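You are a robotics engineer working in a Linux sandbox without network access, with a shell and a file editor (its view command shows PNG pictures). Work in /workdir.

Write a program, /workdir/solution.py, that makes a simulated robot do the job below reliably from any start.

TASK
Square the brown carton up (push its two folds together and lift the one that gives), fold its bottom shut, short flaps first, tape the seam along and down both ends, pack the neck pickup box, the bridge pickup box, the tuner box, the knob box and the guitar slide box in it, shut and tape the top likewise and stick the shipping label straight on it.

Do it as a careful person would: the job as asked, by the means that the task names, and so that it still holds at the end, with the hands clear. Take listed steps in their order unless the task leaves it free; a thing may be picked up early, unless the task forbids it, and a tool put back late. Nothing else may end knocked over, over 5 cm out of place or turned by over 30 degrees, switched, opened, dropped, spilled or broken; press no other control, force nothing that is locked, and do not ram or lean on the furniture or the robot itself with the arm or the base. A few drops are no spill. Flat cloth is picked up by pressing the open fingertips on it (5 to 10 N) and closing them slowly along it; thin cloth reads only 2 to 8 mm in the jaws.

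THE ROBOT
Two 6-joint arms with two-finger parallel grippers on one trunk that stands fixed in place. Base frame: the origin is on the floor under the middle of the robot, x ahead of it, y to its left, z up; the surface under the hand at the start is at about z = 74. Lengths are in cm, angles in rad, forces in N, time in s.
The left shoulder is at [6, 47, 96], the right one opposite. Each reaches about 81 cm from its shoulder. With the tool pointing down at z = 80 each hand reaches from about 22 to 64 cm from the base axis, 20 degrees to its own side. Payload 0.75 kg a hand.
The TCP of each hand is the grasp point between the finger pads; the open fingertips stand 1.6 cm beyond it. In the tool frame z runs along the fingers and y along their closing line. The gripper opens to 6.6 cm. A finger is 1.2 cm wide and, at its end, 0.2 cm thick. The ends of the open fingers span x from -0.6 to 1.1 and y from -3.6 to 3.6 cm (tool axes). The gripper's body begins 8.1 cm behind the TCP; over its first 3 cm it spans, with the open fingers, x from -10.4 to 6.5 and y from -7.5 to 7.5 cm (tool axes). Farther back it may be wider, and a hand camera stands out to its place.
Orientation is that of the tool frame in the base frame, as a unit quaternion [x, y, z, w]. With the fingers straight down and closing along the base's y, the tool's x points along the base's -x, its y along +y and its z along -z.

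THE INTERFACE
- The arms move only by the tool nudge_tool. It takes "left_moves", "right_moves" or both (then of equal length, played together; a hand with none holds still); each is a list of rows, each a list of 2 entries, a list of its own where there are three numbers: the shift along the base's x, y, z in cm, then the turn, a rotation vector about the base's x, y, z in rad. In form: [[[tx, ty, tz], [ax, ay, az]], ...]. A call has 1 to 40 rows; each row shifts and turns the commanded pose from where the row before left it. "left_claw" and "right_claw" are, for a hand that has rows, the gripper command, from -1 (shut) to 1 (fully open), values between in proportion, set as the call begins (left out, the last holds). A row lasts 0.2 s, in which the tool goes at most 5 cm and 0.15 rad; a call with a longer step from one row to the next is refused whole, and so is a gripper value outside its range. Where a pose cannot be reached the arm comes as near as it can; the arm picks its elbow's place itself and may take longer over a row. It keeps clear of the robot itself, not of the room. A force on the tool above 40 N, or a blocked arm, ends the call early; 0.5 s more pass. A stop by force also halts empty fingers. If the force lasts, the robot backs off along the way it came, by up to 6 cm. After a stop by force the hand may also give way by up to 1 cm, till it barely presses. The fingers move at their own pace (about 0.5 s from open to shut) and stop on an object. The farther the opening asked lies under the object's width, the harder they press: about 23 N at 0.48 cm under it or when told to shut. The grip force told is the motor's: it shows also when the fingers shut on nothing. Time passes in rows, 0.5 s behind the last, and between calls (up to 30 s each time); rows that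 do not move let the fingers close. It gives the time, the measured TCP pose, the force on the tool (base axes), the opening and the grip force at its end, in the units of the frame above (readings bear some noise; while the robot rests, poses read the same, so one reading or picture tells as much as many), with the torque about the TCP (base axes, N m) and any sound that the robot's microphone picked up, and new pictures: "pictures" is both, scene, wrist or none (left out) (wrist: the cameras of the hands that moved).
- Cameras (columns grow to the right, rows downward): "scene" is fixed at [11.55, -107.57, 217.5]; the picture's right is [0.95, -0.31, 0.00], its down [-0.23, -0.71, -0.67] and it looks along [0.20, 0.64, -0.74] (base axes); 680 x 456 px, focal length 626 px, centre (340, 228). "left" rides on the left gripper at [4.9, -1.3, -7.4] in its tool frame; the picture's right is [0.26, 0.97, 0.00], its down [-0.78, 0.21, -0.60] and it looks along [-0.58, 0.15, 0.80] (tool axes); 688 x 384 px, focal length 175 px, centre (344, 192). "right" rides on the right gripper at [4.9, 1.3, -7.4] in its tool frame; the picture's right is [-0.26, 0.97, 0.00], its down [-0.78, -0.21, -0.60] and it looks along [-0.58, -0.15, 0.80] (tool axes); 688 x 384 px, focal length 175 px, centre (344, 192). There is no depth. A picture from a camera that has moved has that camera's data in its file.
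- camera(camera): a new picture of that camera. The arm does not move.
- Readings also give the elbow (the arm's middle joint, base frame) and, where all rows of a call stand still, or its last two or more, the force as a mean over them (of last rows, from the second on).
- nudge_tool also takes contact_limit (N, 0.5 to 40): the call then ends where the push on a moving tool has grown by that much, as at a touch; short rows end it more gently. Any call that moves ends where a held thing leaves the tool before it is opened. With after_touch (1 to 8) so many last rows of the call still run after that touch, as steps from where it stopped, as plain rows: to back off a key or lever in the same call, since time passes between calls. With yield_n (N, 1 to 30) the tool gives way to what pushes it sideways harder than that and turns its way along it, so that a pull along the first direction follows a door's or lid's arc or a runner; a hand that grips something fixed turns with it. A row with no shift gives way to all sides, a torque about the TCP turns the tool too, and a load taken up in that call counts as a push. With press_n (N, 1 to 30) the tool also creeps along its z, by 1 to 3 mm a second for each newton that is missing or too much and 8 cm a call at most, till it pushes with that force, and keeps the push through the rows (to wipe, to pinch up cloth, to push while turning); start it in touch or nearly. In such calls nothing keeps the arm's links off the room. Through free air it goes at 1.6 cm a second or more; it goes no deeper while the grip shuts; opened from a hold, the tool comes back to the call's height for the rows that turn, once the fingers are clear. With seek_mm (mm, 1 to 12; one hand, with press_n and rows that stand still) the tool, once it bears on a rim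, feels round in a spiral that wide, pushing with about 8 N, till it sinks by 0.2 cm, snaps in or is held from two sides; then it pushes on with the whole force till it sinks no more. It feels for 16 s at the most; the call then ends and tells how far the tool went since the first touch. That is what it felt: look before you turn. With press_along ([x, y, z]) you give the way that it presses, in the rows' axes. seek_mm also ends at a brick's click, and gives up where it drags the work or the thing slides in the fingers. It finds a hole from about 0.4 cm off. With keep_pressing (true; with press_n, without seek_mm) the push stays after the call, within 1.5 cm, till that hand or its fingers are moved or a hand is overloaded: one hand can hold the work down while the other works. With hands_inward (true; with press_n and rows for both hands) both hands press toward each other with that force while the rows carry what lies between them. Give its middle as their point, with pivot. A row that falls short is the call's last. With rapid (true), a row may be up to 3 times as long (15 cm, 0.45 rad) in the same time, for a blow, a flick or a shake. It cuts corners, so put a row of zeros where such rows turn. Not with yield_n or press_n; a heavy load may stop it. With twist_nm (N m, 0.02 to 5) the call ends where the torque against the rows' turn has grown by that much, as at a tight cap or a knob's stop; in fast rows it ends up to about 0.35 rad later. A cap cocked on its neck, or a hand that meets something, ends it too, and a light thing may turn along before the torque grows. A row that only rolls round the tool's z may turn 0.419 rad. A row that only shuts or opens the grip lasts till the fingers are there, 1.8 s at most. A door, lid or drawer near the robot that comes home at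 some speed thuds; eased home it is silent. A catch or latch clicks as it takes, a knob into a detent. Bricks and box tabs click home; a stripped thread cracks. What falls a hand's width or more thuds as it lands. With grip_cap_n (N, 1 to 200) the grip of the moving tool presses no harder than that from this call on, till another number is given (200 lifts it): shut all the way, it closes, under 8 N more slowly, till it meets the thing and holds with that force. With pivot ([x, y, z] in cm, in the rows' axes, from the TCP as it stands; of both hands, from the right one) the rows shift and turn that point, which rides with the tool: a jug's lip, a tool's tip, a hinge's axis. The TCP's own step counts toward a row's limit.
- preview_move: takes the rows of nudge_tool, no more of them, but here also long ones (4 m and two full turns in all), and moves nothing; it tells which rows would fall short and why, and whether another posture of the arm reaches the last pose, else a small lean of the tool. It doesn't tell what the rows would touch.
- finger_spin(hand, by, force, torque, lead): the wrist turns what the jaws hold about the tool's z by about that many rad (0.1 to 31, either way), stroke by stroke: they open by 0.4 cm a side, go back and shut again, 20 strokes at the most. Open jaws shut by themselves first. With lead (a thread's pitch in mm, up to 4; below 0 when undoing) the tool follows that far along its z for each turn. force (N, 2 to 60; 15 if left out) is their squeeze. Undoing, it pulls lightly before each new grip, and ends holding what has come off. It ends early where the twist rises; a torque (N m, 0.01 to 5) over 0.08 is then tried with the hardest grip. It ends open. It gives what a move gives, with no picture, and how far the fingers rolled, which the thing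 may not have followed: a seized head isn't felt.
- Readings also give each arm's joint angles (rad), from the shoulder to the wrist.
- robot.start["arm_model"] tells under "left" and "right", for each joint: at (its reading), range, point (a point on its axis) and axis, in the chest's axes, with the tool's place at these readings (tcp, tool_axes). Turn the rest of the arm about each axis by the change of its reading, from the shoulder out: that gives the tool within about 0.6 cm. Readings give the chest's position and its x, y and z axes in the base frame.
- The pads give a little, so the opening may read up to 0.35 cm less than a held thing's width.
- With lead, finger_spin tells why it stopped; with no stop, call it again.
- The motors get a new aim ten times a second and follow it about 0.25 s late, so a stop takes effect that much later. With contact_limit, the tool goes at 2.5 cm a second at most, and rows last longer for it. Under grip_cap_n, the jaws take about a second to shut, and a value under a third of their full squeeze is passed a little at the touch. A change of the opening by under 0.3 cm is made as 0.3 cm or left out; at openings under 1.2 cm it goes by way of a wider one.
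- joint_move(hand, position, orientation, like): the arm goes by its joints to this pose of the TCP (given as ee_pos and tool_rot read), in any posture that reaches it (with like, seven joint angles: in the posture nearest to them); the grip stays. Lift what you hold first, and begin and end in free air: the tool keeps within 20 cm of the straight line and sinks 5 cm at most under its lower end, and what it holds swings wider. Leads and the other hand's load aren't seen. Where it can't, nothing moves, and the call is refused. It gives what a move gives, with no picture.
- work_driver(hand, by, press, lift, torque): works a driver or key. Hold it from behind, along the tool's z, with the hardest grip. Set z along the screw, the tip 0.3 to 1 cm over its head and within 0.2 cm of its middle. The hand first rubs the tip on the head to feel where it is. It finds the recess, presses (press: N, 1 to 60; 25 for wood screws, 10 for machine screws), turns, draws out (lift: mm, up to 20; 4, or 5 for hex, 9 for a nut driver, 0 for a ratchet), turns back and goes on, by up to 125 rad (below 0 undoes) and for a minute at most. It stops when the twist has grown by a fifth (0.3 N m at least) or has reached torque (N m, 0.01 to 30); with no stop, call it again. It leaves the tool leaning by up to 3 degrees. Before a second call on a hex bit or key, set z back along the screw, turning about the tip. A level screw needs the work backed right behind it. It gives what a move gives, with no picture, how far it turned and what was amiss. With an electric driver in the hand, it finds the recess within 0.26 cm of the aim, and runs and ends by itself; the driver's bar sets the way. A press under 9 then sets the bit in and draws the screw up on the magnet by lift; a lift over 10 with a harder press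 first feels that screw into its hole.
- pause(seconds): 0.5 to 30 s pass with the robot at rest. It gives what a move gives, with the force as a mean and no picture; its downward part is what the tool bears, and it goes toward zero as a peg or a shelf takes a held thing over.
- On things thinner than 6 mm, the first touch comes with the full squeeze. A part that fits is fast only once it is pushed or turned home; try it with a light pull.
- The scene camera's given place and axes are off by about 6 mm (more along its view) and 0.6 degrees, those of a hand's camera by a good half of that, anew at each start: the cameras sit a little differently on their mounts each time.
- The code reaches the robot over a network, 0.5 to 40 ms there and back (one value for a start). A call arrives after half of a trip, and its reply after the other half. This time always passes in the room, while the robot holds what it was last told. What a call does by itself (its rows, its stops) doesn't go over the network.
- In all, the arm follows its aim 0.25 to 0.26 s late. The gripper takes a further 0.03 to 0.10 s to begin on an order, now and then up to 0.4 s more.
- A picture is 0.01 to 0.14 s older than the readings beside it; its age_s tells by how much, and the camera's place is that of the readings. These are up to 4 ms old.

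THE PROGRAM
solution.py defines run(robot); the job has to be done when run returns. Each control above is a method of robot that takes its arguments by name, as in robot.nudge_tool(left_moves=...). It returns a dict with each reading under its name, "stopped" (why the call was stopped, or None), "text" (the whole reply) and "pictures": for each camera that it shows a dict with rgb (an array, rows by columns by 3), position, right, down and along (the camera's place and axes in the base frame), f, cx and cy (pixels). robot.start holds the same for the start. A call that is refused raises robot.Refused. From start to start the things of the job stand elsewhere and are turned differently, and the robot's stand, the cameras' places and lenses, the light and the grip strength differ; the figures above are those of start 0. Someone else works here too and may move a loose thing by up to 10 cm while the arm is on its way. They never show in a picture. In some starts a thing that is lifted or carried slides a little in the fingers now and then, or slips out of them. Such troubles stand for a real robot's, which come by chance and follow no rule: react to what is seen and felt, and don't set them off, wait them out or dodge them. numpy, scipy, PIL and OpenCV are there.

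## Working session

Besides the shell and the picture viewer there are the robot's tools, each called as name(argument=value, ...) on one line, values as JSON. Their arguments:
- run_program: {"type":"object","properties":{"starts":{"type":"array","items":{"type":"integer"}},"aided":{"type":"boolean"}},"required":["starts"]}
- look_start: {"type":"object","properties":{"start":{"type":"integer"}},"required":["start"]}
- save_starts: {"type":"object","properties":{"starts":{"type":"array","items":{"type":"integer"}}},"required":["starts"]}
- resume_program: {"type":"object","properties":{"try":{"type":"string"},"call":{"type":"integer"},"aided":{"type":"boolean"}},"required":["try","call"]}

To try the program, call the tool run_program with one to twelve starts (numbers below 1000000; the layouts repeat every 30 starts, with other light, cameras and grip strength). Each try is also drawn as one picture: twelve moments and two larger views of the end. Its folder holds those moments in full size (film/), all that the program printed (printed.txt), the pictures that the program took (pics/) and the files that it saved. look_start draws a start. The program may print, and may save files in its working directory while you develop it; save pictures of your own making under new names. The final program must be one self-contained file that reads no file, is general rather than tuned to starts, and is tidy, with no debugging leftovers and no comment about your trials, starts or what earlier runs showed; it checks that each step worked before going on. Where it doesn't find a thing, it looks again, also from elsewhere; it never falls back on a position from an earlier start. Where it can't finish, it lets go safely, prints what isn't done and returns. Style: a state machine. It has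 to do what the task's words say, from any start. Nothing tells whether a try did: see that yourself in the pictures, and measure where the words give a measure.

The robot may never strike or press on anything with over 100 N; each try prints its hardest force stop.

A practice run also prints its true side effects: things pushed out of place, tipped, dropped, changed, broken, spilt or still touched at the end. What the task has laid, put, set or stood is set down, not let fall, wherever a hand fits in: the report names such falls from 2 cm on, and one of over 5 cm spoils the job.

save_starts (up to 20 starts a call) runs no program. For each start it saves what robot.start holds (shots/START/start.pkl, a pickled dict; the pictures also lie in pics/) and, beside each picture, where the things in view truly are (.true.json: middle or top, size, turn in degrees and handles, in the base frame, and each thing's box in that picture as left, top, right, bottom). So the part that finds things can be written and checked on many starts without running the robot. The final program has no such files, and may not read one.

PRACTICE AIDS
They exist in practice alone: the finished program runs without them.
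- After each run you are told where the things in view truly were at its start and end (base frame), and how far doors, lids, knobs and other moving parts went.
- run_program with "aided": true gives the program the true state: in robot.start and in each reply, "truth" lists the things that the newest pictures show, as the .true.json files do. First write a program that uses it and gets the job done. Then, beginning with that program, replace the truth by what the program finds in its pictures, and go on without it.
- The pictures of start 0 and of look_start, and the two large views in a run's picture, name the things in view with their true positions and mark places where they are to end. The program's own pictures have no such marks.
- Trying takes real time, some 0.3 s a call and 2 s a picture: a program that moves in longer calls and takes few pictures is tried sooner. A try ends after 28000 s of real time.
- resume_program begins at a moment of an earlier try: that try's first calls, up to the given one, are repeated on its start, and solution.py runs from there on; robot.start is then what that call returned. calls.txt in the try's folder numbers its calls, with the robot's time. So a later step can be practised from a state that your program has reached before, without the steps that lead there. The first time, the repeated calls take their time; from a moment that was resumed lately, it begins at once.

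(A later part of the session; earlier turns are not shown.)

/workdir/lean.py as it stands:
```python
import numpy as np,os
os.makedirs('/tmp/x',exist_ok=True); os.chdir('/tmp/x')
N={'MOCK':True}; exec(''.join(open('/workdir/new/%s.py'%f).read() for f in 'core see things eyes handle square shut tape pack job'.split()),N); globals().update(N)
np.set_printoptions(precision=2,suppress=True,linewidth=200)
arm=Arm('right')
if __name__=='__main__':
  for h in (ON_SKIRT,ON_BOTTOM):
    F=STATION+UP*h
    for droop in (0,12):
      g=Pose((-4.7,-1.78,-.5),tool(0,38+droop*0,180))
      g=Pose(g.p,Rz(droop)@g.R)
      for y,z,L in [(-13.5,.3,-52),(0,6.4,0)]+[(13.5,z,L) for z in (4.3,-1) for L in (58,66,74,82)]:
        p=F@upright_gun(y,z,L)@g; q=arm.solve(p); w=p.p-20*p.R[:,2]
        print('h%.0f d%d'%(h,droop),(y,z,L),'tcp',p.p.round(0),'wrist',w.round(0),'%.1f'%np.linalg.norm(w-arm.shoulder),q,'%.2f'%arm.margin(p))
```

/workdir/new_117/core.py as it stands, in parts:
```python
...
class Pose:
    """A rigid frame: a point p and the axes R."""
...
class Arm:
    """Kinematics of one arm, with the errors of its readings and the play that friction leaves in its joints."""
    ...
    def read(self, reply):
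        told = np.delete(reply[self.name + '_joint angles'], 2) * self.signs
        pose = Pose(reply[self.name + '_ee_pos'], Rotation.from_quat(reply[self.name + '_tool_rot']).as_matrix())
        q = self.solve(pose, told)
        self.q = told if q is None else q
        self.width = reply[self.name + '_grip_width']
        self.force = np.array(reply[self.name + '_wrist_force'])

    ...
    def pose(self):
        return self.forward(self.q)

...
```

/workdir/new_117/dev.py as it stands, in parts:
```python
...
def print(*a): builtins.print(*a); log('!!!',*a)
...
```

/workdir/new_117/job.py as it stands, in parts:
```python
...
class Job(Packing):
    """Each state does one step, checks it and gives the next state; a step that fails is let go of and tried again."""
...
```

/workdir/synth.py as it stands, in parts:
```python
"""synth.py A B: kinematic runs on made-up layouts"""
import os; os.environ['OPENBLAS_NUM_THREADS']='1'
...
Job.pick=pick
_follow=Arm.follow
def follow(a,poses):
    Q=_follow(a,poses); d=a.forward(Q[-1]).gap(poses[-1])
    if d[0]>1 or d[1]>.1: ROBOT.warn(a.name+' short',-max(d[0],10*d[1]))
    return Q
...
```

```bash
cd /workdir; cat >> /tmp/patch.py <<'E'
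E
python3 - <<'E'
s=open('synth.py').read()
s=s.replace("_follow=Arm.follow","""_push=Job.push_flat
def push_flat(b): _push(b); b.flat.pose=b.flat.pose@Pose((4.7,0,0))
Job.push_flat=push_flat
_follow=Arm.follow""")
s=s.replace("    if d[0]>1 or d[1]>.1: ROBOT","    if (d[0]>1 or d[1]>.1) and 'V' in os.environ: print([f'{f.name}:{f.lineno}' for f in traceback.extract_stack()][-5:],a.name,d,poses[-1].p,Q[-1],a.aim)\n    if d[0]>1 or d[1]>.1: ROBOT")
open('synth.py','w').write(s)
E
V=1 python3 synth.py "[56,176,88,119,172,210,197]" | cut -c1-330 | sed "s/'Not done.*//"
```

```text
['work:1891', 'bring_to_bench:1955', 'carry_flat:1344', 'move:350', 'follow:74'] right (np.float64(6.040591446053419), np.float64(0.08976764507358724)) [56.16 -4.87 78.25] [0.63 1.18 0.37 0.26 1.26 0.92] [0.57 1.15 0.62 0.28 1.15 0.82]
56 done [] {'carry_flat>follow>where right short': -6.0}
  w 62 45 16 -75 | 61 34 -98 | 45 -24 4 | 30 42 152 | 36 34 30 | 42 47 171 | 32 54 -146 | 62 -42 143
['work:1891', 'bring_to_bench:1955', 'carry_flat:1344', 'move:350', 'follow:74'] right (np.float64(6.07269295335302), np.float64(0.08994279624697386)) [52.14  2.17 78.25] [0.78 1.18 0.37 0.15 1.18 1.31] [0.73 1.1  0.71 0.18 1.02 1.22]
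['put_label:2053', 'stick_label:1861', 'rub:434', 'move:350', 'follow:74'] right (np.float64(1.2766920913383193), np.float64(0.01849704786576074)) [39.24 15.45 86.04] [ 0.97  1.18  0.37  0.49  1.05 -0.82] [ 0.82  0.86  1.01  0.67  0.88 -1.17]
176 done [] {'carry_flat>follow>where right short': -6.1, 'stick_label>follow>where right short': -1.3}
  w 74 52 25 -87 | 61 54 -83 | 53 -10 -7 | 37 61 148 | 48 51 51 | 38 44 17 | 47 68 76 | 54 -27 73
88 done [] {}
  w 62 51 14 -108 | 54 36 -92 | 53 -26 -15 | 31 49 124 | 52 52 97 | 34 33 207 | 43 50 86 | 51 -43 116
119 done [] {}
  w 68 50 22 -107 | 50 45 -80 | 50 -18 6 | 40 58 160 | 33 38 114 | 56 58 14 | 37 51 169 | 61 -36 144
172 done [] {}
  w 63 48 13 -109 | 54 37 -90 | 46 -24 1 | 37 34 53 | 37 53 -17 | 52 51 -11 | 28 43 34 | 36 -37 73
['work:1891', 'bring_to_bench:1955', 'carry_flat:1336', 'move:350', 'follow:74'] right (np.float64(2.152914126549608), np.float64(0.03197362522288694)) [55.8  -5.18 77.9 ] [0.63 1.18 0.5  0.26 1.18 0.92] [0.62 1.18 0.52 0.26 1.19 0.91]
['work:1891', 'bring_to_bench:1955', 'carry_flat:1336', 'move:350', 'follow:74'] right (np.float64(2.1529141265496103), np.float64(0.031973625222887395)) [55.8  -5.18 77.9 ] [0.63 1.18 0.5  0.26 1.18 0.92] [0.62 1.18 0.52 0.26 1.19 0.91]
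210 bring_to_bench ['bring_to_bench: something lies beside the folds', 'bring_to_bench: something lies beside the folds', 
  w 68 47 20 -76 | 61 45 -86 | 45 -18 5 | 52 59 146 | 51 43 -65 | 31 56 116 | 36 43 122 | 42 -32 -23
197 done [] {'push_flat>push_flat>where left hits shipping label': -1.3}
  w 63 50 17 -102 | 53 36 -87 | 48 -24 10 | 46 50 250 | 56 55 96 | 36 42 126 | 32 32 67 | 32 -37 -1
```

```bash
cd /workdir && wc -l new/*.py && cat b.sh && cat new/core.py
```

```text
   444 new/core.py
   126 new/dev.py
   161 new/eyes.py
   137 new/handle.py
   193 new/job.py
   108 new/pack.py
   373 new/see.py
   217 new/shut.py
   137 new/square.py
   126 new/tape.py
   170 new/things.py
  2192 total
#!/bin/bash
# b.sh final | b.sh [STOP_STATE [GIVEUP [RUN START CALL]]]
cd /workdir; cat new/{core,see,things,eyes,handle,square,shut,tape,pack,job}.py > solution.py
if [ "$1" != final ]; then
echo "STOP='${1:-done}'; GIVEUP=${2:-4}" >> solution.py
if [ -n "$3" ]; then python3 - >> solution.py <<E
import pickle,zlib,base64
D=pickle.load(open('runs/$3_start$4/data.pkl','rb')); S=D['states'][$5]
print('RESUME=%r'%base64.b64encode(zlib.compress(pickle.dumps((S,D['lessons'][:S['lessons']])))))
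E
fi
cat new/dev.py >> solution.py; [ -n "$X" ] && cat $X >> solution.py
fi
python3 -m py_compile solution.py
import re
from collections import Counter
from contextlib import suppress
from itertools import product

import numpy as np
import cv2
from scipy.linalg import block_diag
from scipy.ndimage import gaussian_filter1d, maximum_filter1d, minimum_filter1d, uniform_filter1d
from scipy.spatial.transform import Rotation

HANDS = ('left', 'right')
SIDE = {'left': 1, 'right': -1}
UP = np.array([0., 0., 1.])
TABLE = 74.0


# ---------------------------------------------------------------- geometry

def rot(v):
    return cv2.Rodrigues(np.array(v, float))[0]


def rotvec(R):
    return Rotation.from_matrix(R).as_rotvec()


def Rx(deg):
    return rot([np.radians(deg), 0, 0])


def Ry(deg):
    return rot([0, np.radians(deg), 0])


def Rz(deg):
    return rot([0, 0, np.radians(deg)])


def vec(*a):
    return np.array(a, float)


def unit(v):
    return np.asarray(v, float) / np.linalg.norm(v)


def heading(v):
    return np.degrees(np.arctan2(v[1], v[0]))


def wrap(deg, period=360):
    return (deg + period / 2) % period - period / 2


class Pose:
    """A rigid frame: a point p and the axes R."""

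    def __init__(self, p=(0, 0, 0), R=np.eye(3)):
        self.p, self.R = np.array(p, float), np.array(R, float)

    def __matmul__(self, other):
        return Pose(self.p + self.R @ other.p, self.R @ other.R)

    def __call__(self, *x):
        return np.asarray(x[0] if len(x) == 1 else x, float) @ self.R.T + self.p

    def __add__(self, shift):
        return Pose(self.p + shift, self.R)

    def __sub__(self, shift):
        return Pose(self.p - shift, self.R)

    def inv(self):
        return Pose(-self.R.T @ self.p, self.R.T)

    def local(self, x):
        return (np.asarray(x, float) - self.p) @ self.R

    def toward(self, other, t):
        return Pose(self.p + t * (other.p - self.p), rot(t * rotvec(other.R @ self.R.T)) @ self.R)

    def gap(self, other):
        """Distance in cm and angle in rad to another pose."""
        return np.linalg.norm(other.p - self.p), np.linalg.norm(rotvec(other.R @ self.R.T))

    @property
    def yaw(self):
        return heading(self.R[:, 0])


def tool(azimuth, tilt, roll=0):
    """Tool axes: fingers `tilt` degrees off straight down, towards `azimuth`."""
    return Rz(azimuth) @ Ry(-tilt) @ np.diag([-1., 1., -1.]) @ Rz(roll)


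TIP = vec(0.25, 0, 1.6)


def place(point, R, part=TIP):
    """The tool pose that brings `part` (tool frame) to `point`."""
    return Pose(np.asarray(point, float) - R @ np.asarray(part, float), R)


def grid(lo, hi, n):
    return np.stack(np.meshgrid(*map(np.linspace, lo, hi, np.broadcast_to(n, 3))), -1).reshape(-1, 3)


def back_off(pose, by):
    return pose - pose.R[:, 2] * by


def amended(pose, error, pivot=None):
    """The pose shifted (cm) and turned (degrees) about a pivot, by default its fingertips."""
    pivot, R = pose(TIP) if pivot is None else pivot, rot(np.radians(error[3:]))
    return Pose(pivot + error[:3] + R @ (pose.p - pivot), R @ pose.R)


def kinship(a, b):
    """How alike the errors of an arm are in two sets of postures."""
    return np.exp(-((np.atleast_2d(a)[:, None] - b) ** 2).sum(2) / (2 * 1.2 ** 2))


# ---------------------------------------------------------------- the arms

def hand_points(width):
    """Points on the outside of a hand and its wrist, in the tool frame."""
    fingers = [(.25 + x * (.6 + 2.4 * t), s * (width / 2 + .2 + 3.4 * t), 1.6 - 9.7 * t)
               for t in np.linspace(0, 1, 14) for x in (-1, 0, 1) for s in (-1, 1)]
    return np.vstack([fingers, grid((-2.5, -7.5, -11), (2.5, 7.5, -8.1), 5), grid((-10.4, -2.5, -14), (7, 2.5, -8), 5),
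                      grid((-3, -3, -23), (3, 3, -15), 3)])


HAND_POINTS = hand_points(6.6)


class Failed(Exception):
    """A step did not work."""


class Slipped(Failed):
    """What the fingers were shut on has left them."""


class Arm:
    """Kinematics of one arm, with the errors of its readings and the play that friction leaves in its joints."""
    UPPER, FORE, HAND, BEND = 30.59, 30.0, 19.98, 0.1965
    LOW = vec(-3.054, -1.815, 0.035, -3.054, -1.83, -3.054)
    HIGH = vec(3.054, 1.2217, 3.106, 3.054, 2.199, 3.054)

    def __init__(self, name):
        self.name = name
        self.shoulder = vec(6, 47 * SIDE[name], 96)
        self.signs = vec(-1, 1, 1, -1, 1, -1) if name == 'left' else np.ones(6)
        self.offsets, self.postures, self.drifts = np.zeros(6), np.zeros((0, 6)), np.zeros((0, 6))
        self.q = self.aim = self.sent = self.side = self.width = self.force = None
        self.wall = np.inf

    def read(self, reply):
        told = np.delete(reply[self.name + '_joint angles'], 2) * self.signs
        pose = Pose(reply[self.name + '_ee_pos'], Rotation.from_quat(reply[self.name + '_tool_rot']).as_matrix())
        q = self.solve(pose, told)
        self.q = told if q is None else q
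        self.width = reply[self.name + '_grip_width']
        self.force = np.array(reply[self.name + '_wrist_force'])

    @property
    def pose(self):
        return self.forward(self.q)

    @property
    def goal(self):
        return self.forward(self.aim)

    def elbow(self, q):
        a = q[1] + self.BEND
        return self.shoulder + self.UPPER * vec(np.sin(a) * np.cos(q[0]), np.sin(a) * np.sin(q[0]), np.cos(a))

    def nominal(self, q):
        """The tool's pose as the robot reads it at these joint angles."""
        fore = rot([0, 0, q[0]]) @ rot([0, q[1] + q[2], 0])
        R = fore @ rot([0, 0, q[3]]) @ rot([0, q[4], 0]) @ rot([0, 0, q[5]])
        return Pose(self.elbow(q) + self.FORE * fore[:, 2] + self.HAND * R[:, 2], R)

    def solve(self, pose, near=None):
        """Joint angles that read as a pose (the wrist posture closest to `near`), or None."""
        w = pose.p - self.HAND * pose.R[:, 2] - self.shoulder
        c = (w @ w - self.UPPER ** 2 - self.FORE ** 2) / (2 * self.UPPER * self.FORE)
        if abs(c) > 1.1:
            return None
        yaw, e = np.arctan2(w[1], w[0]), np.arccos(np.clip(c, -1, .985))
        a = np.arctan2(np.hypot(w[0], w[1]), w[2]) - np.arctan2(self.FORE * np.sin(e), self.UPPER + self.FORE * np.cos(e))
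        M = (rot([0, 0, yaw]) @ rot([0, a + e, 0])).T @ pose.R
        q = vec(yaw, a - self.BEND, e + self.BEND, np.arctan2(M[1, 2], M[0, 2]),
                np.arccos(np.clip(M[2, 2], -1, 1)), np.arctan2(M[2, 1], -M[2, 0]))
        if near is None:
            return q
        return min((near + wrap(x - near, 2 * np.pi) for x in (q, self.flipped(q))), key=lambda x: np.abs(x - near).sum())

    @staticmethod
    def flipped(q):
        """The posture with the same pose and the wrist bent the other way."""
        return wrap(q * [1, 1, 1, 1, -1, 1] + [0, 0, 0, np.pi, 0, np.pi], 2 * np.pi)

    def drift(self, q):
        return kinship(q, self.postures)[0] @ self.drifts

    def forward(self, q):
        """Where the tool truly is at these joint angles, as far as the cameras have shown."""
        return amended(self.nominal(q + self.offsets), self.drift(q))

    def joints(self, pose, near=None):
        """Joint angles that truly bring the tool to a pose, or None."""
        q = self.solve(pose, near)
        for _ in range(2):
            if q is not None:
                q = self.solve(amended(pose, -self.drift(q)), q)
        return None if q is None else q - self.offsets

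    def jacobian(self, q):
        """Shift (cm) and turn (degrees) of the fingertips per degree of each joint."""
        here, there = self.nominal(q), [self.nominal(q + np.radians(.01) * e) for e in np.eye(6)]
        return 100 * np.array([np.r_[p(TIP) - here(TIP), np.degrees(rotvec(p.R @ here.R.T))] for p in there]).T

    def margin(self, pose, near=None):
        """How far the joints are from their limits (rad) and the arm from the wall (dm); negative out of reach."""
        q = self.solve(pose, near)
        if q is None:
            return -1.
        room = self.wall - max(pose(HAND_POINTS)[:, 1].max(), self.elbow(q)[1] + 7.5)
        return min((q - self.LOW).min(), (self.HIGH - q).min(), q[2] - self.BEND - 0.25, room / 10)

    def off_wall(self, pose):
        return pose - vec(0, max(0, pose(HAND_POINTS)[:, 1].max() + .7 - self.wall), 0)

    def raised(self, pose, height):
        """The pose with its fingertips lifted to `height`, or as far as the arm reaches."""
        pose, lifts = self.off_wall(pose), np.linspace(max(0, height - pose(TIP)[2]), 0, 5)
        return next((pose + UP * z for z in lifts if self.margin(pose + UP * z) > 0), pose)

    def fingers(self):
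        """The corners of either finger, in the tool frame."""
        sections = (.7, .7, .35, 1.7), (1.9, 1.4, 4, -3), (2.3, 1.6, 4.5, -6.5)
        return [[(.25 + x * half, side * (self.width / 2 + y), z) for inner, outer, thick, z in sections
                 for half, y in ((inner, -.1), (outer, thick)) for x in (-1, 1)] for side in (-1, 1)]

    def pieces(self):
        """The corners of the convex pieces that make up the arm."""
        pose, elbow, cube = self.pose, self.elbow(self.q), grid((-1, -1, -1), (1, 1, 1), 2)
        links = [(self.shoulder, elbow, 4.5), (elbow, pose(0, 0, -self.HAND), 3), (pose(0, 0, -self.HAND), pose(0, 0, -10), 3)]
        hand = self.fingers() + [grid((-3, -7.7, -11.5), (3, 7.7, -5.5), 2), grid((-11, -3, -14), (7.5, 3, -6.5), 2)]
        return [np.vstack([a + r * cube, b + r * cube]) for a, b, r in links] + [pose(points) for points in hand]

    def play(self, q):
        """Per joint: the sag under gravity and half the width of the friction band."""
        a = np.sin(q[1] + self.BEND)
        return vec(0, 22 * a - 6, 4, 0, 2, 0) * 1e-3, vec(3, 7 + 9.5 * abs(a), 7, 3, 3, 3) * 1e-3

    def follow(self, poses):
        """The postures that take the tool through the poses."""
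        postures = [self.aim]
        for pose in poses:
            q = self.joints(self.off_wall(pose), postures[-1])
            if q is None or max((self.LOW - q).max(), (q - self.HIGH).max()) > .15:
                raise Failed('the %s hand cannot reach %s' % (self.name, pose.p.round()))
            postures.append(np.clip(q, self.LOW + .04, self.HIGH - .04))
        return postures[1:]

    def rows(self, postures):
        """Rows that lead the tool through the postures, each joint led past its friction."""
        sag, band = self.play(self.q)
        anchor = self.aim
        side = np.clip((self.sent + sag - anchor) / band, -1, 1)
        last, rows = self.nominal(self.sent), []
        for q in postures:
            moved = np.abs(q - anchor) > 0.002
            side = np.where(moved, np.sign(q - anchor), side)
            anchor = np.where(moved, q, anchor)
            sag, band = self.play(q)
            self.sent = q - sag + side * band
            aim = self.nominal(self.sent)
            aim = last.toward(aim, 1 / max(1, *np.divide(last.gap(aim), (4.9, .148))))
            rows.append([(aim.p - last.p).tolist(), rotvec(aim.R @ last.R.T).tolist()])
            last = aim
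        self.aim, self.side = q, side
        return rows

    def relearn(self, before):
        """After a free move: explain the pose reached by the friction band alone."""
        sag, band = self.play(self.q)
        slid = (self.q - before) * self.side > 0.004
        inside = np.clip((self.sent + sag - self.q) / band, -0.8, 0.8)
        self.sent, self.aim = self.q - sag + band * np.where(slid, self.side, inside), self.q

    def bear(self, along, force):
        """After a press: the command lies beyond the friction band, in the pressing direction."""
        sag, band = self.play(self.q)
        torque = unit(along) @ self.jacobian(self.q)[:3] * np.degrees(.01) * force
        self.side = np.clip(torque / 0.5, -1, 1)
        self.sent, self.aim = self.q - sag + band * self.side, self.q

    def reset(self):
        self.sent, self.aim, self.side = self.q, self.q, np.zeros(6)


class Body:
    """Both arms, moved by target poses."""
    STILL = [[0, 0, 0], [0, 0, 0]]

    def __init__(self, robot):
        self.robot = robot
        self.arm = {h: Arm(h) for h in HANDS}
        self.left, self.right = self.arm['left'], self.arm['right']
        self.take(robot.start)
        for arm in self.arm.values():
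            arm.reset()

    def take(self, reply):
        self.reply = reply
        for arm in self.arm.values():
            arm.read(reply)
        return reply

    def nudge(self, **args):
        """One call of the tool; raises Failed where it was cut short."""
        self.take(self.robot.nudge_tool(**args))
        short = re.findall(r'short by ([\d.]+) cm and ([\d.]+) rad', self.reply['text'])
        why = self.reply['stopped'] or any(float(cm) > 2 or float(rad) > .1 for cm, rad in short) and 'a pose is out of reach'
        if why:
            for h in HANDS:
                if h + '_moves' in args:
                    self.arm[h].reset()
            raise (Slipped if 'left the tool' in why else Failed)(why)

    def move(self, left=None, right=None, step=2.5, turn=0.11, free=True, wait=0, holding=False, **args):
        """Goes through a pose or a list of poses per hand.

        With `free` false the hand may bear on something, and what it falls short is kept as a push.
        """
        paths = {h: p if isinstance(p, list) else [p] for h, p in zip(HANDS, (left, right)) if p is not None}
        legs = max(map(len, paths.values()))
        paths = {h: [self.arm[h].goal] + p + p[-1:] * (legs - len(p)) for h, p in paths.items()}
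        dense = {h: [] for h in paths}
        for i in range(legs):
            gaps = [p[i].gap(p[i + 1]) for p in paths.values()]
            n = int(np.ceil(max(max(d / step, a / turn, 1e-6) for d, a in gaps)))
            for h, p in paths.items():
                dense[h] += [p[i].toward(p[i + 1], (k + 1) / n) for k in range(n)]
        for h in dense:
            dense[h] = self.arm[h].follow(dense[h] + dense[h][-1:] * wait)
        done = 0
        while done < len(dense[h]):
            before = {h: self.arm[h].q for h in dense}
            try:
                self.nudge(**{h + '_moves': self.arm[h].rows(p[done:done + 40]) for h, p in dense.items()}, **args)
                done += 40
            except Slipped as why:
                if holding:
                    raise
                done += int(re.search(r'row (\d+)', str(why)).group(1))
        if free:
            for h in dense:
                self.arm[h].relearn(before[h])

    def reach(self, left=None, right=None, tolerance=0.2, tries=3, **args):
        """A free move, corrected until the hands are within `tolerance` of their last poses, or get no nearer."""
        self.move(left, right, **args)
        ends = {h: p[-1] if isinstance(p, list) else p for h, p in zip(HANDS, (left, right)) if p is not None}
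        last = dict.fromkeys(ends, np.inf)
        for _ in range(tries):
            off = {h: max(np.divide(self.arm[h].pose.gap(p), (tolerance, .025))) for h, p in ends.items()}
            ends, last = {h: p for h, p in ends.items() if 1 < off[h] < max(2, .8 * last[h])}, off
            if ends:
                self.move(**ends, holding=args.get('holding', False))

    def travel(self, height, left=None, right=None, **args):
        """Up to `height` (of the fingertips), across by the joints, and down to the poses."""
        paths = {}
        for h, end in zip(HANDS, (left, right)):
            if end is None:
                continue
            arm = self.arm[h]
            qa, qb = arm.joints(arm.raised(arm.goal, height), arm.q), arm.joints(arm.raised(end, height))
            if qa is None or qb is None:
                raise Failed('the %s hand cannot reach %s' % (h, end.p.round()))
            across = [arm.forward(qa + (qb - qa) * t) for t in np.linspace(0, 1, 7)]
            paths[h] = [arm.raised(p, height) for p in across] + [end]
        self.move(step=4, turn=0.13, **paths, **args)

    def swing(self, hand, pose, bend, **args):
        """Goes by the joints to a pose, with the wrist bent down (1) or up (-1)."""
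        arm = self.arm[hand]
        start, end = arm.aim, arm.solve(pose)
        end = end if end is None else arm.joints(pose, end if bend > 0 else arm.flipped(end))
        if end is None:
            raise Failed('the %s hand cannot reach %s' % (hand, pose.p.round()))
        if start[4] * end[4] < 0:
            before, after = (np.r_[(start + t * (end - start))[:3], 0, side * .45, end[3] + end[5]] for t, side in ((.5, -bend), (.5, bend)))
            self.sweep(hand, start, before, **args)
            goal = arm.nominal(after)
            self.take(self.robot.joint_move(hand=hand, position=goal.p.tolist(), orientation=Rotation.from_matrix(goal.R).as_quat().tolist(),
                                            like=np.insert(after * arm.signs, 2, 0).tolist()))
            arm.reset()
            start = arm.q
        self.sweep(hand, start, end, **args)

    def sweep(self, hand, start, end, **args):
        shares = np.linspace(0, 1, 2 + int(np.abs(end - start).max() / .35))[1:]
        self.move(**{hand: [self.arm[hand].forward(start + (end - start) * t) for t in shares]}, step=4, turn=.13, **args)

    def grip(self, wait=4, **claws):
        """Sets the openings (cm; 0 shuts) of the named hands, which stay where they are."""
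        args = {k: claws.pop(k) for k in list(claws) if k not in HANDS}
        for h, width in claws.items():
            args[h + '_claw'] = claw(width)
            args[h + '_moves'] = [self.STILL] * wait
        self.nudge(**args)

    def clamp(self, hand, least, most, what):
        """Shuts a hand on a thing that is between so many cm wide."""
        self.grip(**{hand: 0}, wait=6)
        if not least < self.arm[hand].width < most:
            raise Failed('the %s hand did not get the %s' % (hand, what))

    def press(self, hand, force, along=-UP, rows=12, keep=False):
        """Creeps along a direction until the hand pushes with `force`; with `keep` it goes on pushing."""
        extra = {'keep_pressing': True} if keep else {}
        self.nudge(**{hand + '_moves': [self.STILL] * rows}, press_n=force, press_along=list(map(float, along)), **extra)
        self.arm[hand].bear(along, force)

    def rub(self, hand, poses, force, along=-UP, keep=False, **args):
        """Goes through poses while pushing with `force` along a direction."""
        extra = {'keep_pressing': True} if keep else {}
        self.move(**{hand: poses}, free=False, press_n=force, press_along=list(map(float, along)), **extra, **args)
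        self.arm[hand].bear(along, force)

    def feel(self, hand, part=TIP):
        """Touches what lies under a fingertip; gives the height above the table at which it is felt."""
        self.press(hand, 5)
        return self.arm[hand].pose(part)[2] - TABLE


def claw(width):
    return float(np.clip(width / 3.3 - 1, -1, 1))
```

```bash
cd /workdir && cat new/square.py new/handle.py
```

```text
# ---------------------------------------------------------------- squaring the carton and standing it up

BENCH, MIDDLE = level_pose(50.5, 2, -90), level_pose(42, 0, 0)
FLAT_MIDDLE = Pose((8, 0, 0))
OUTER = {'left': vec(.25, 3.3, 1.6), 'right': vec(.25, -3.3, 1.6)}


def on_fold(hand, out, v, w):
    """The open hand with its outer fingertip `out` cm beside a fold of the flat carton, in the frame of its middle."""
    return place((-SIDE[hand] * (19 + out), v, w), tool(20, 24, -105) if hand == 'left' else tool(155, 20, 100), OUTER[hand])


def pinch(hand, bend=0., back=0.):
    """A hand on an upper short flap of the upright carton, bent inward by `bend` degrees."""
    s = SIDE[hand]
    return Pose((2.5, s * 11.15, 4.7), Rx(s * bend)) @ Pose((0, 0, 5.6 + back), tool(0, -14))


class Squaring(Handling):
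    def fold_points(self, v):
        """What the hands sweep when they take the flat carton by its folds, `v` cm off their middles."""
        middle = self.flat.pose @ FLAT_MIDDLE
        return np.vstack([(middle @ on_fold(h, 1.8, v, w))(hand_points(6.6)) for h in HANDS for w in (0, 3)])

    def fold_place(self):
        """Where along the folds the hands have most room."""
        obstacles = self.obstacles(self.flat)
        return max((0, -1.5, 1.5, -3, 3, -4.5, -6), key=lambda v: min(1.5, clearance(self.fold_points(v), obstacles)) - abs(v) / 8)

    def push_flat(self):
        """Pushes the flat carton away from what hems in its left fold."""
        at = lambda pose, out, w: place(pose(-11 - out, 0, w), tool(pose.yaw, -5))
        flat = self.close_on(self.flat, lambda pose: self.travel(87, left=at(pose, 2, 2.5), left_claw=-1), 'left')
        self.move(left=at(flat, 2, 1.3))
        floor = self.feel('left')
        self.move(left=[at(flat, 2, floor + .35), at(flat, -5, floor + .35)], step=.6, free=False)
        self.move(left=[at(flat, -4, floor + 1), at(flat, -4, 9)])
        self.spot(self.flat, 'scene', 'left')

    def carry_flat(self):
        """Pushes the two folds together and carries the flat carton between them to the bench."""
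        def hover(pose):
            v = self.fold_place()
            if clearance(self.fold_points(v), self.obstacles(self.flat)) < -.5:
                raise Failed('there is no room for the hands beside the folds')
            self.travel(86, **{h: pose @ FLAT_MIDDLE @ on_fold(h, 1.8, v, 2) for h in HANDS}, left_claw=1, right_claw=1)
        now, want, v = self.close_on(self.flat, hover, *HANDS) @ FLAT_MIDDLE, BENCH @ FLAT_MIDDLE, self.fold_place()
        at = lambda hand, frame, out, w: frame @ on_fold(hand, out, v, w)
        self.move(**{h: at(h, now, 1.5, 1.3) for h in HANDS})
        floor = {h: self.feel(h, OUTER[h]) for h in HANDS}
        if max(floor.values()) > 1.8:
            raise Failed('something lies beside the folds')
        both = lambda frames, out, w: {h: [at(h, f, out, floor[h] + w) for f in frames] for h in HANDS}
        self.press('left', 5, rows=3, keep=True)
        self.move(right=at('right', now, 1.5, floor['right'] + .35))
        now = now @ Pose((-1.3, 0, 0))
        self.move(right=at('right', now, -1, floor['right'] + .35), step=.5, free=False)
        self.move(left=at('left', now, -.5, floor['left'] + .2), step=.4, free=False)
        half = Pose((now.p[0], (now.p[1] + want.p[1]) / 2, TABLE), now.R)
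        self.move(**both([now] + [half.toward(want, t) for t in np.linspace(0, 1, 5)], -.7, 1.75), step=.9, free=False)
        self.move(**both([want], -.35, .7), step=.5, free=False)
        self.flat.pose = BENCH
        self.move(**{h: [at(h, want, 2, floor[h] + 1), at(h, want, 2, 4)] for h in HANDS}, step=1)
        self.spot(self.flat)

    def pin_flat(self, height):
        """Slips the left fingertips between the layers, `height` cm over the table, and pins the lower layer down."""
        pin = lambda pose, v, w: place(pose(2.5, v, w), tool(pose.yaw + 90, 48, 90))
        anchor = lambda pose: place(pose(6, 3, 2.8), tool(48, 32))
        hover = lambda pose: self.travel(84, left=pin(pose, -14.6, 2), right=anchor(pose), left_claw=-1, right_claw=-1)
        flat = self.close_on(self.flat, hover, *HANDS)
        self.press('right', 10, keep=True)
        self.move(left=pin(flat, -14.4, 1.2))
        floor = self.feel('left')
        self.reach(left=pin(flat, -14, floor + height), tolerance=.12)
        self.move(left=pin(flat, -11.4, floor + height), step=.3, free=False)
        self.press('left', 6, unit(flat.R[:, 1] - UP))
        self.press('left', 12, keep=True, rows=8)
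        self.move(right=self.right.goal + UP * 4)
        if self.left.pose(TIP)[2] > TABLE + floor + .75:
            raise Failed('the fingertips did not get between the layers')

    def lift_fold(self):
        """Lifts the free fold and leads it over and back, until the walls stay square; gives whether it gave."""
        flat = self.flat.pose
        along, fingers = flat.R[:, 0], lambda tilt: tool(flat.yaw + 160, tilt, 105)
        beside = lambda w: place(flat(28.8, -3, w), fingers(20), OUTER['right'])
        self.travel(80, right=beside(1.5), right_claw=1)
        floor = self.feel('right', OUTER['right'])

        def arc(angle):
            t = min(1, angle / 45)
            return place(flat(vec(11, -3, floor) + Ry(-angle) @ vec(15.5 - 2 * t, 0, -.15 * t)),
                         fingers(np.interp(angle, (0, 30, 90, 150), (20, 50, 50, 32))), OUTER['right'])
        self.move(right=beside(floor + .3))
        self.move(right=arc(0) + UP * .2 - along * .3, step=.5, free=False)
        self.move(right=[arc(a) for a in (5, 10, 15, 20, 30)], step=.7, free=False)
        try:
            gave = self.see_tube(28, 15, 3, loaded=HANDS) > 18
        except Failed:
            gave = False
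        if not gave:
            self.move(right=[arc(a) for a in (20, 10, 3)] + [beside(floor + 1)], step=.7)
        angle, far = 30, 135
        for _ in range(5 * gave):
            self.move(right=[arc(a) for a in np.linspace(angle, far, 9)], step=1.3, free=False, wait=15)
            self.move(right=[arc(a) for a in np.linspace(far, 68, 8)], step=.9, free=False)
            angle, rest = 68, self.see_tube(88, 78, loaded=['left'])
            if rest > 88:
                break
        self.move(left=[self.left.goal + UP * 1.3, self.left.goal + UP * 1.3 - flat.R[:, 1] * 5.5], step=.5)
        self.move(right=self.right.goal + along * 4, left=self.left.goal + UP * 5)
        return gave

    def stand_up(self):
        """Takes the lying carton by two short flaps and stands it on the other end's flaps."""
        def lying():
            angle = np.radians(self.see_tube(90))
            return Pose(self.flat.pose(8.15 * np.cos(angle), 0, 8.3), Rz(self.flat.pose.yaw + 90) @ Ry(-90))
        both = lambda *frames, **how: {h: [f @ pinch(h, **how) for f in frames] for h in HANDS}
        self.travel(92, **{h: p[0] for h, p in both(lying(), back=6).items()}, left_claw=claw(5), right_claw=claw(5))
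        start, end = lying(), MIDDLE + UP * ON_SKIRT
        self.reach(**both(start, back=5), step=1.2)
        self.reach(**both(start), step=1.2)
        self.grip(left=0, right=0, wait=6)
        a, b = (frame + UP * (TABLE + 17 - frame.p[2]) for frame in (start, end))
        self.move(**both(a), step=1.2, holding=True)
        self.move(**{h: [(a.toward(b, t) - UP * 2 * t ** 3) @ pinch(h, -25 * t ** 3) for t in np.linspace(0, 1, 10)[1:]] for h in HANDS},
                  step=1.5, turn=.08)
        self.move(**both(end, bend=-25), step=.6, free=False)
        self.flat.pose, self.carton = None, Carton(end, (-6, -6, 0, 0), (0, 0, 0, 0))
        loose = {h: end @ Pose(pinch(h, -3).p, pinch(h, -25).R) for h in HANDS}
        self.move(**loose, step=.8, left_claw=1, right_claw=1)
        self.move(**{h: p + UP * 5.5 for h, p in loose.items()}, step=1.2)
        self.see_carton()


# ---------------------------------------------------------------- moving the gun and the boxes

PARK = Pose((52, -64, TABLE + 2.9), Rz(-50))
PITCH = 8


class Handling(Eyes):
    """Picks things up and sets them down. `load` is the hand that holds something, and how to set that down."""
    load = grasp = gun_home = None

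    def take_gun(self, grasps, bound_for):
        """Grips the gun with that one of the `grasps` which leaves the arm freest here and where the gun is bound for."""
        def ease(grasp):
            holds = [pose @ grasp + UP * z for pose in (self.gun.pose, bound_for) for z in (0, 10)]
            return min(.3, *[min(self.right.margin(p), self.right.solve(p)[4]) if self.right.solve(p) is not None else -1 for p in holds])

        def hover(pose):
            self.grasp = max(grasps, key=ease)
            self.travel(87, right=pose @ self.grasp + UP * 4.5, right_claw=claw(5))
        self.find(self.gun, 'right')
        hold = self.close_on(self.gun, hover, 'right') @ self.grasp
        self.gun_home = self.gun_home or self.gun.pose
        self.gun.tumbled = True
        self.reach(right=[hold + UP * 3.5, hold], step=1)
        self.clamp('right', 1.5, 3, self.gun.name)
        self.load = 'right', lambda: self.lay_gun(PARK)
        self.move(right=[hold + UP * 2, hold + UP * 7], step=1.5, holding=True)

    def lay_gun(self, spot):
        hold = spot @ self.grasp
        self.travel(84, right=hold + UP * 2, holding=True)
        self.press('right', 5, rows=16)
        self.grip(right=5)
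        self.load, self.gun.pose, self.gun.tumbled = None, spot, False
        self.move(right=self.right.goal + UP * 7)

    def move_gun(self, spot):
        self.take_gun([Pose((-4.7, -1.78, .3), tool(0, tilt)) for tilt in (35, 28, 42, 20, 50, 12)], spot)
        self.lay_gun(spot)
        shift, turn = self.spot(self.gun, 'scene', 'right').gap(spot)
        self.rest('right')
        if shift > 3 or turn > .25:
            raise Failed('the tape gun is not where it should lie')

    def plan_grasp(self, item):
        """The plainest untried grasp of a box that is in reach and clear of the rest: the tool pose in the box's frame."""
        arm, height, obstacles = self.arm[item.hand], item.size[2], self.obstacles(item)
        least, best, out = np.inf, None, heading(item.pose.p - arm.shoulder)
        for turn in 0, 180, 90, 270:
            length, width = item.size[:2][::-1 if turn % 180 else 1]
            twist, points = abs(wrap(item.pose.yaw + turn - out)), hand_points(min(6.6, width + 2))
            if twist > 135 or width > 5.7:
                continue
            for along, pitch, lean in product(np.linspace(-1, 1, 5) * (length / 2 - 1.9), (8, 2, 14, -4, 20, -12, 32, 45),
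                                              sorted(range(-30, 31, 6), key=abs)):
                cost = twist / 60 + 2 * (width > length) + along ** 2 / 2 + ((pitch - PITCH) / 6) ** 2 + (lean / 8) ** 2
                if cost > least:
                    continue
                grasp = Pose(R=Rz(turn)) @ Pose((along, 0, height / 2 - .1 - abs(lean) / 40 - abs(pitch - PITCH) / 50), Rx(lean) @ tool(0, pitch))
                grasp += UP * max(0, .35 - height / 2 - grasp(points)[:, 2].min())
                hold, bite = item.pose @ grasp, height / 2 - grasp(TIP)[2] - width / 2 * np.tan(np.radians(abs(lean)))
                if bite < .6 or min(arm.margin(hold), arm.margin(hold + UP * 4), arm.margin(back_off(hold, 8))) < .08:
                    continue
                cost += 30 * max(0, 1.4 - clearance(np.vstack([back_off(hold, by)(points) for by in (0, 2, 4)]), obstacles)) ** 2
                cost += sum(8 * max(0, 1 - hold.gap(other)[1] / .4) for other in item.tried)
                if cost < least:
                    least, best = cost, grasp
        if not best:
            raise Failed('the %s is out of reach' % item.name)
        return best

    def span(self, item):
        """The width of a box between the fingers."""
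        return item.size[np.abs(self.grasp.R[:2, 1]).argmax()]

    def pick(self, item):
        """Takes a box off the table."""
        hand, arm = item.hand, self.arm[item.hand]

        def hover(pose):
            self.grasp = self.plan_grasp(item)
            self.travel(94 if self.carton else 87, **{hand: back_off(pose @ self.grasp, 8), hand + '_claw': claw(self.span(item) + 2)})
            self.reach(**{hand: back_off(pose @ self.grasp, 4.2)}, step=1.5)
        if item.tumbled:
            self.find(item, hand)
        origin = self.close_on(item, hover, hand)
        self.grasp = self.plan_grasp(item)
        hold = origin @ self.grasp
        if hold.gap(arm.goal)[1] > .3:
            self.move(**{hand: [back_off(arm.goal, 2), back_off(hold, 6)]})
        self.reach(**{hand: back_off(hold, 3.5)}, step=1.5)
        if self.spot(item, 'scene', hand).gap(origin)[0] > 1.5:
            raise Failed('the %s has moved' % item.name)
        item.tried.append(hold)
        self.move(**{hand: hold}, step=1)
        self.clamp(hand, self.span(item) - .8, self.span(item) + .9, item.name)
        self.load, item.tumbled, item.tried = (hand, lambda: self.set_down(item, origin)), True, []
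        self.move(**{hand: [hold + UP * 1.5, back_off(hold, 6)]}, holding=True)

    def set_down(self, item, spot):
        hand, end = item.hand, spot @ self.grasp
        self.travel(94 if self.carton else 88, **{hand: end + UP * 4}, holding=True)
        self.move(**{hand: end + UP * .8}, holding=True)
        self.press(hand, 5, rows=6)
        self.grip(**{hand: self.span(item) + 1.6})
        self.load, item.pose = None, spot
        self.move(**{hand: [back_off(end, 4), back_off(end, 6) + UP * 5]})

    def free_spot(self, item, inner, shunned=None):
        """The nearest free spot for the held box: in easy reach, `inner` cm or more to its hand's side, off the `shunned` points."""
        arm, side, obstacles = self.arm[item.hand], SIDE[item.hand], self.obstacles(item)
        points, view = hand_points(min(6.6, self.span(item) + 2)), self.look('scene')[0]
        least, best = np.inf, None
        for x, y, turn in grid((36, inner, -60), (60, 56, 60), 13):
            p = vec(x, y * side, item.pose.p[2])
            spot = Pose(p, Rz(heading(p - arm.shoulder) + turn - heading(-self.grasp.R[:, 0])))
            cost = np.linalg.norm(p - item.pose.p) / 10 + (turn / 40) ** 2 + max(0, np.linalg.norm((p - arm.shoulder)[:2]) - 53)
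            if cost > least or (item.corners(spot)[:, 1] * side).min() < inner or arm.margin(spot @ self.grasp + UP * 4) < .08:
                continue
            swept = np.vstack([back_off(spot @ self.grasp, by)(points) for by in (0, 4)])
            cost += 10 * max(0, 3 - clearance(item.corners(spot, 4), obstacles)) + 30 * max(0, 1.4 - clearance(swept, obstacles))
            cost += 0 if shunned is None else 10 * max(0, 2.5 - clearance(shunned, [(spot, item.size)]))
            cost += (view.at(item.corners(spot, 4) * (1, 1, 0) + TABLE * UP).mean(1) < -1.1).sum() / 4
            if cost < least:
                least, best = cost, spot
        if not best:
            raise Failed('there is no room for the %s' % item.name)
        return best

    def move_aside(self, item, inner, shunned):
        self.pick(item)
        self.set_down(item, self.free_spot(item, inner, shunned))
        self.spot(item, 'scene', item.hand)
        item.tumbled = False
        self.rest(item.hand)
```

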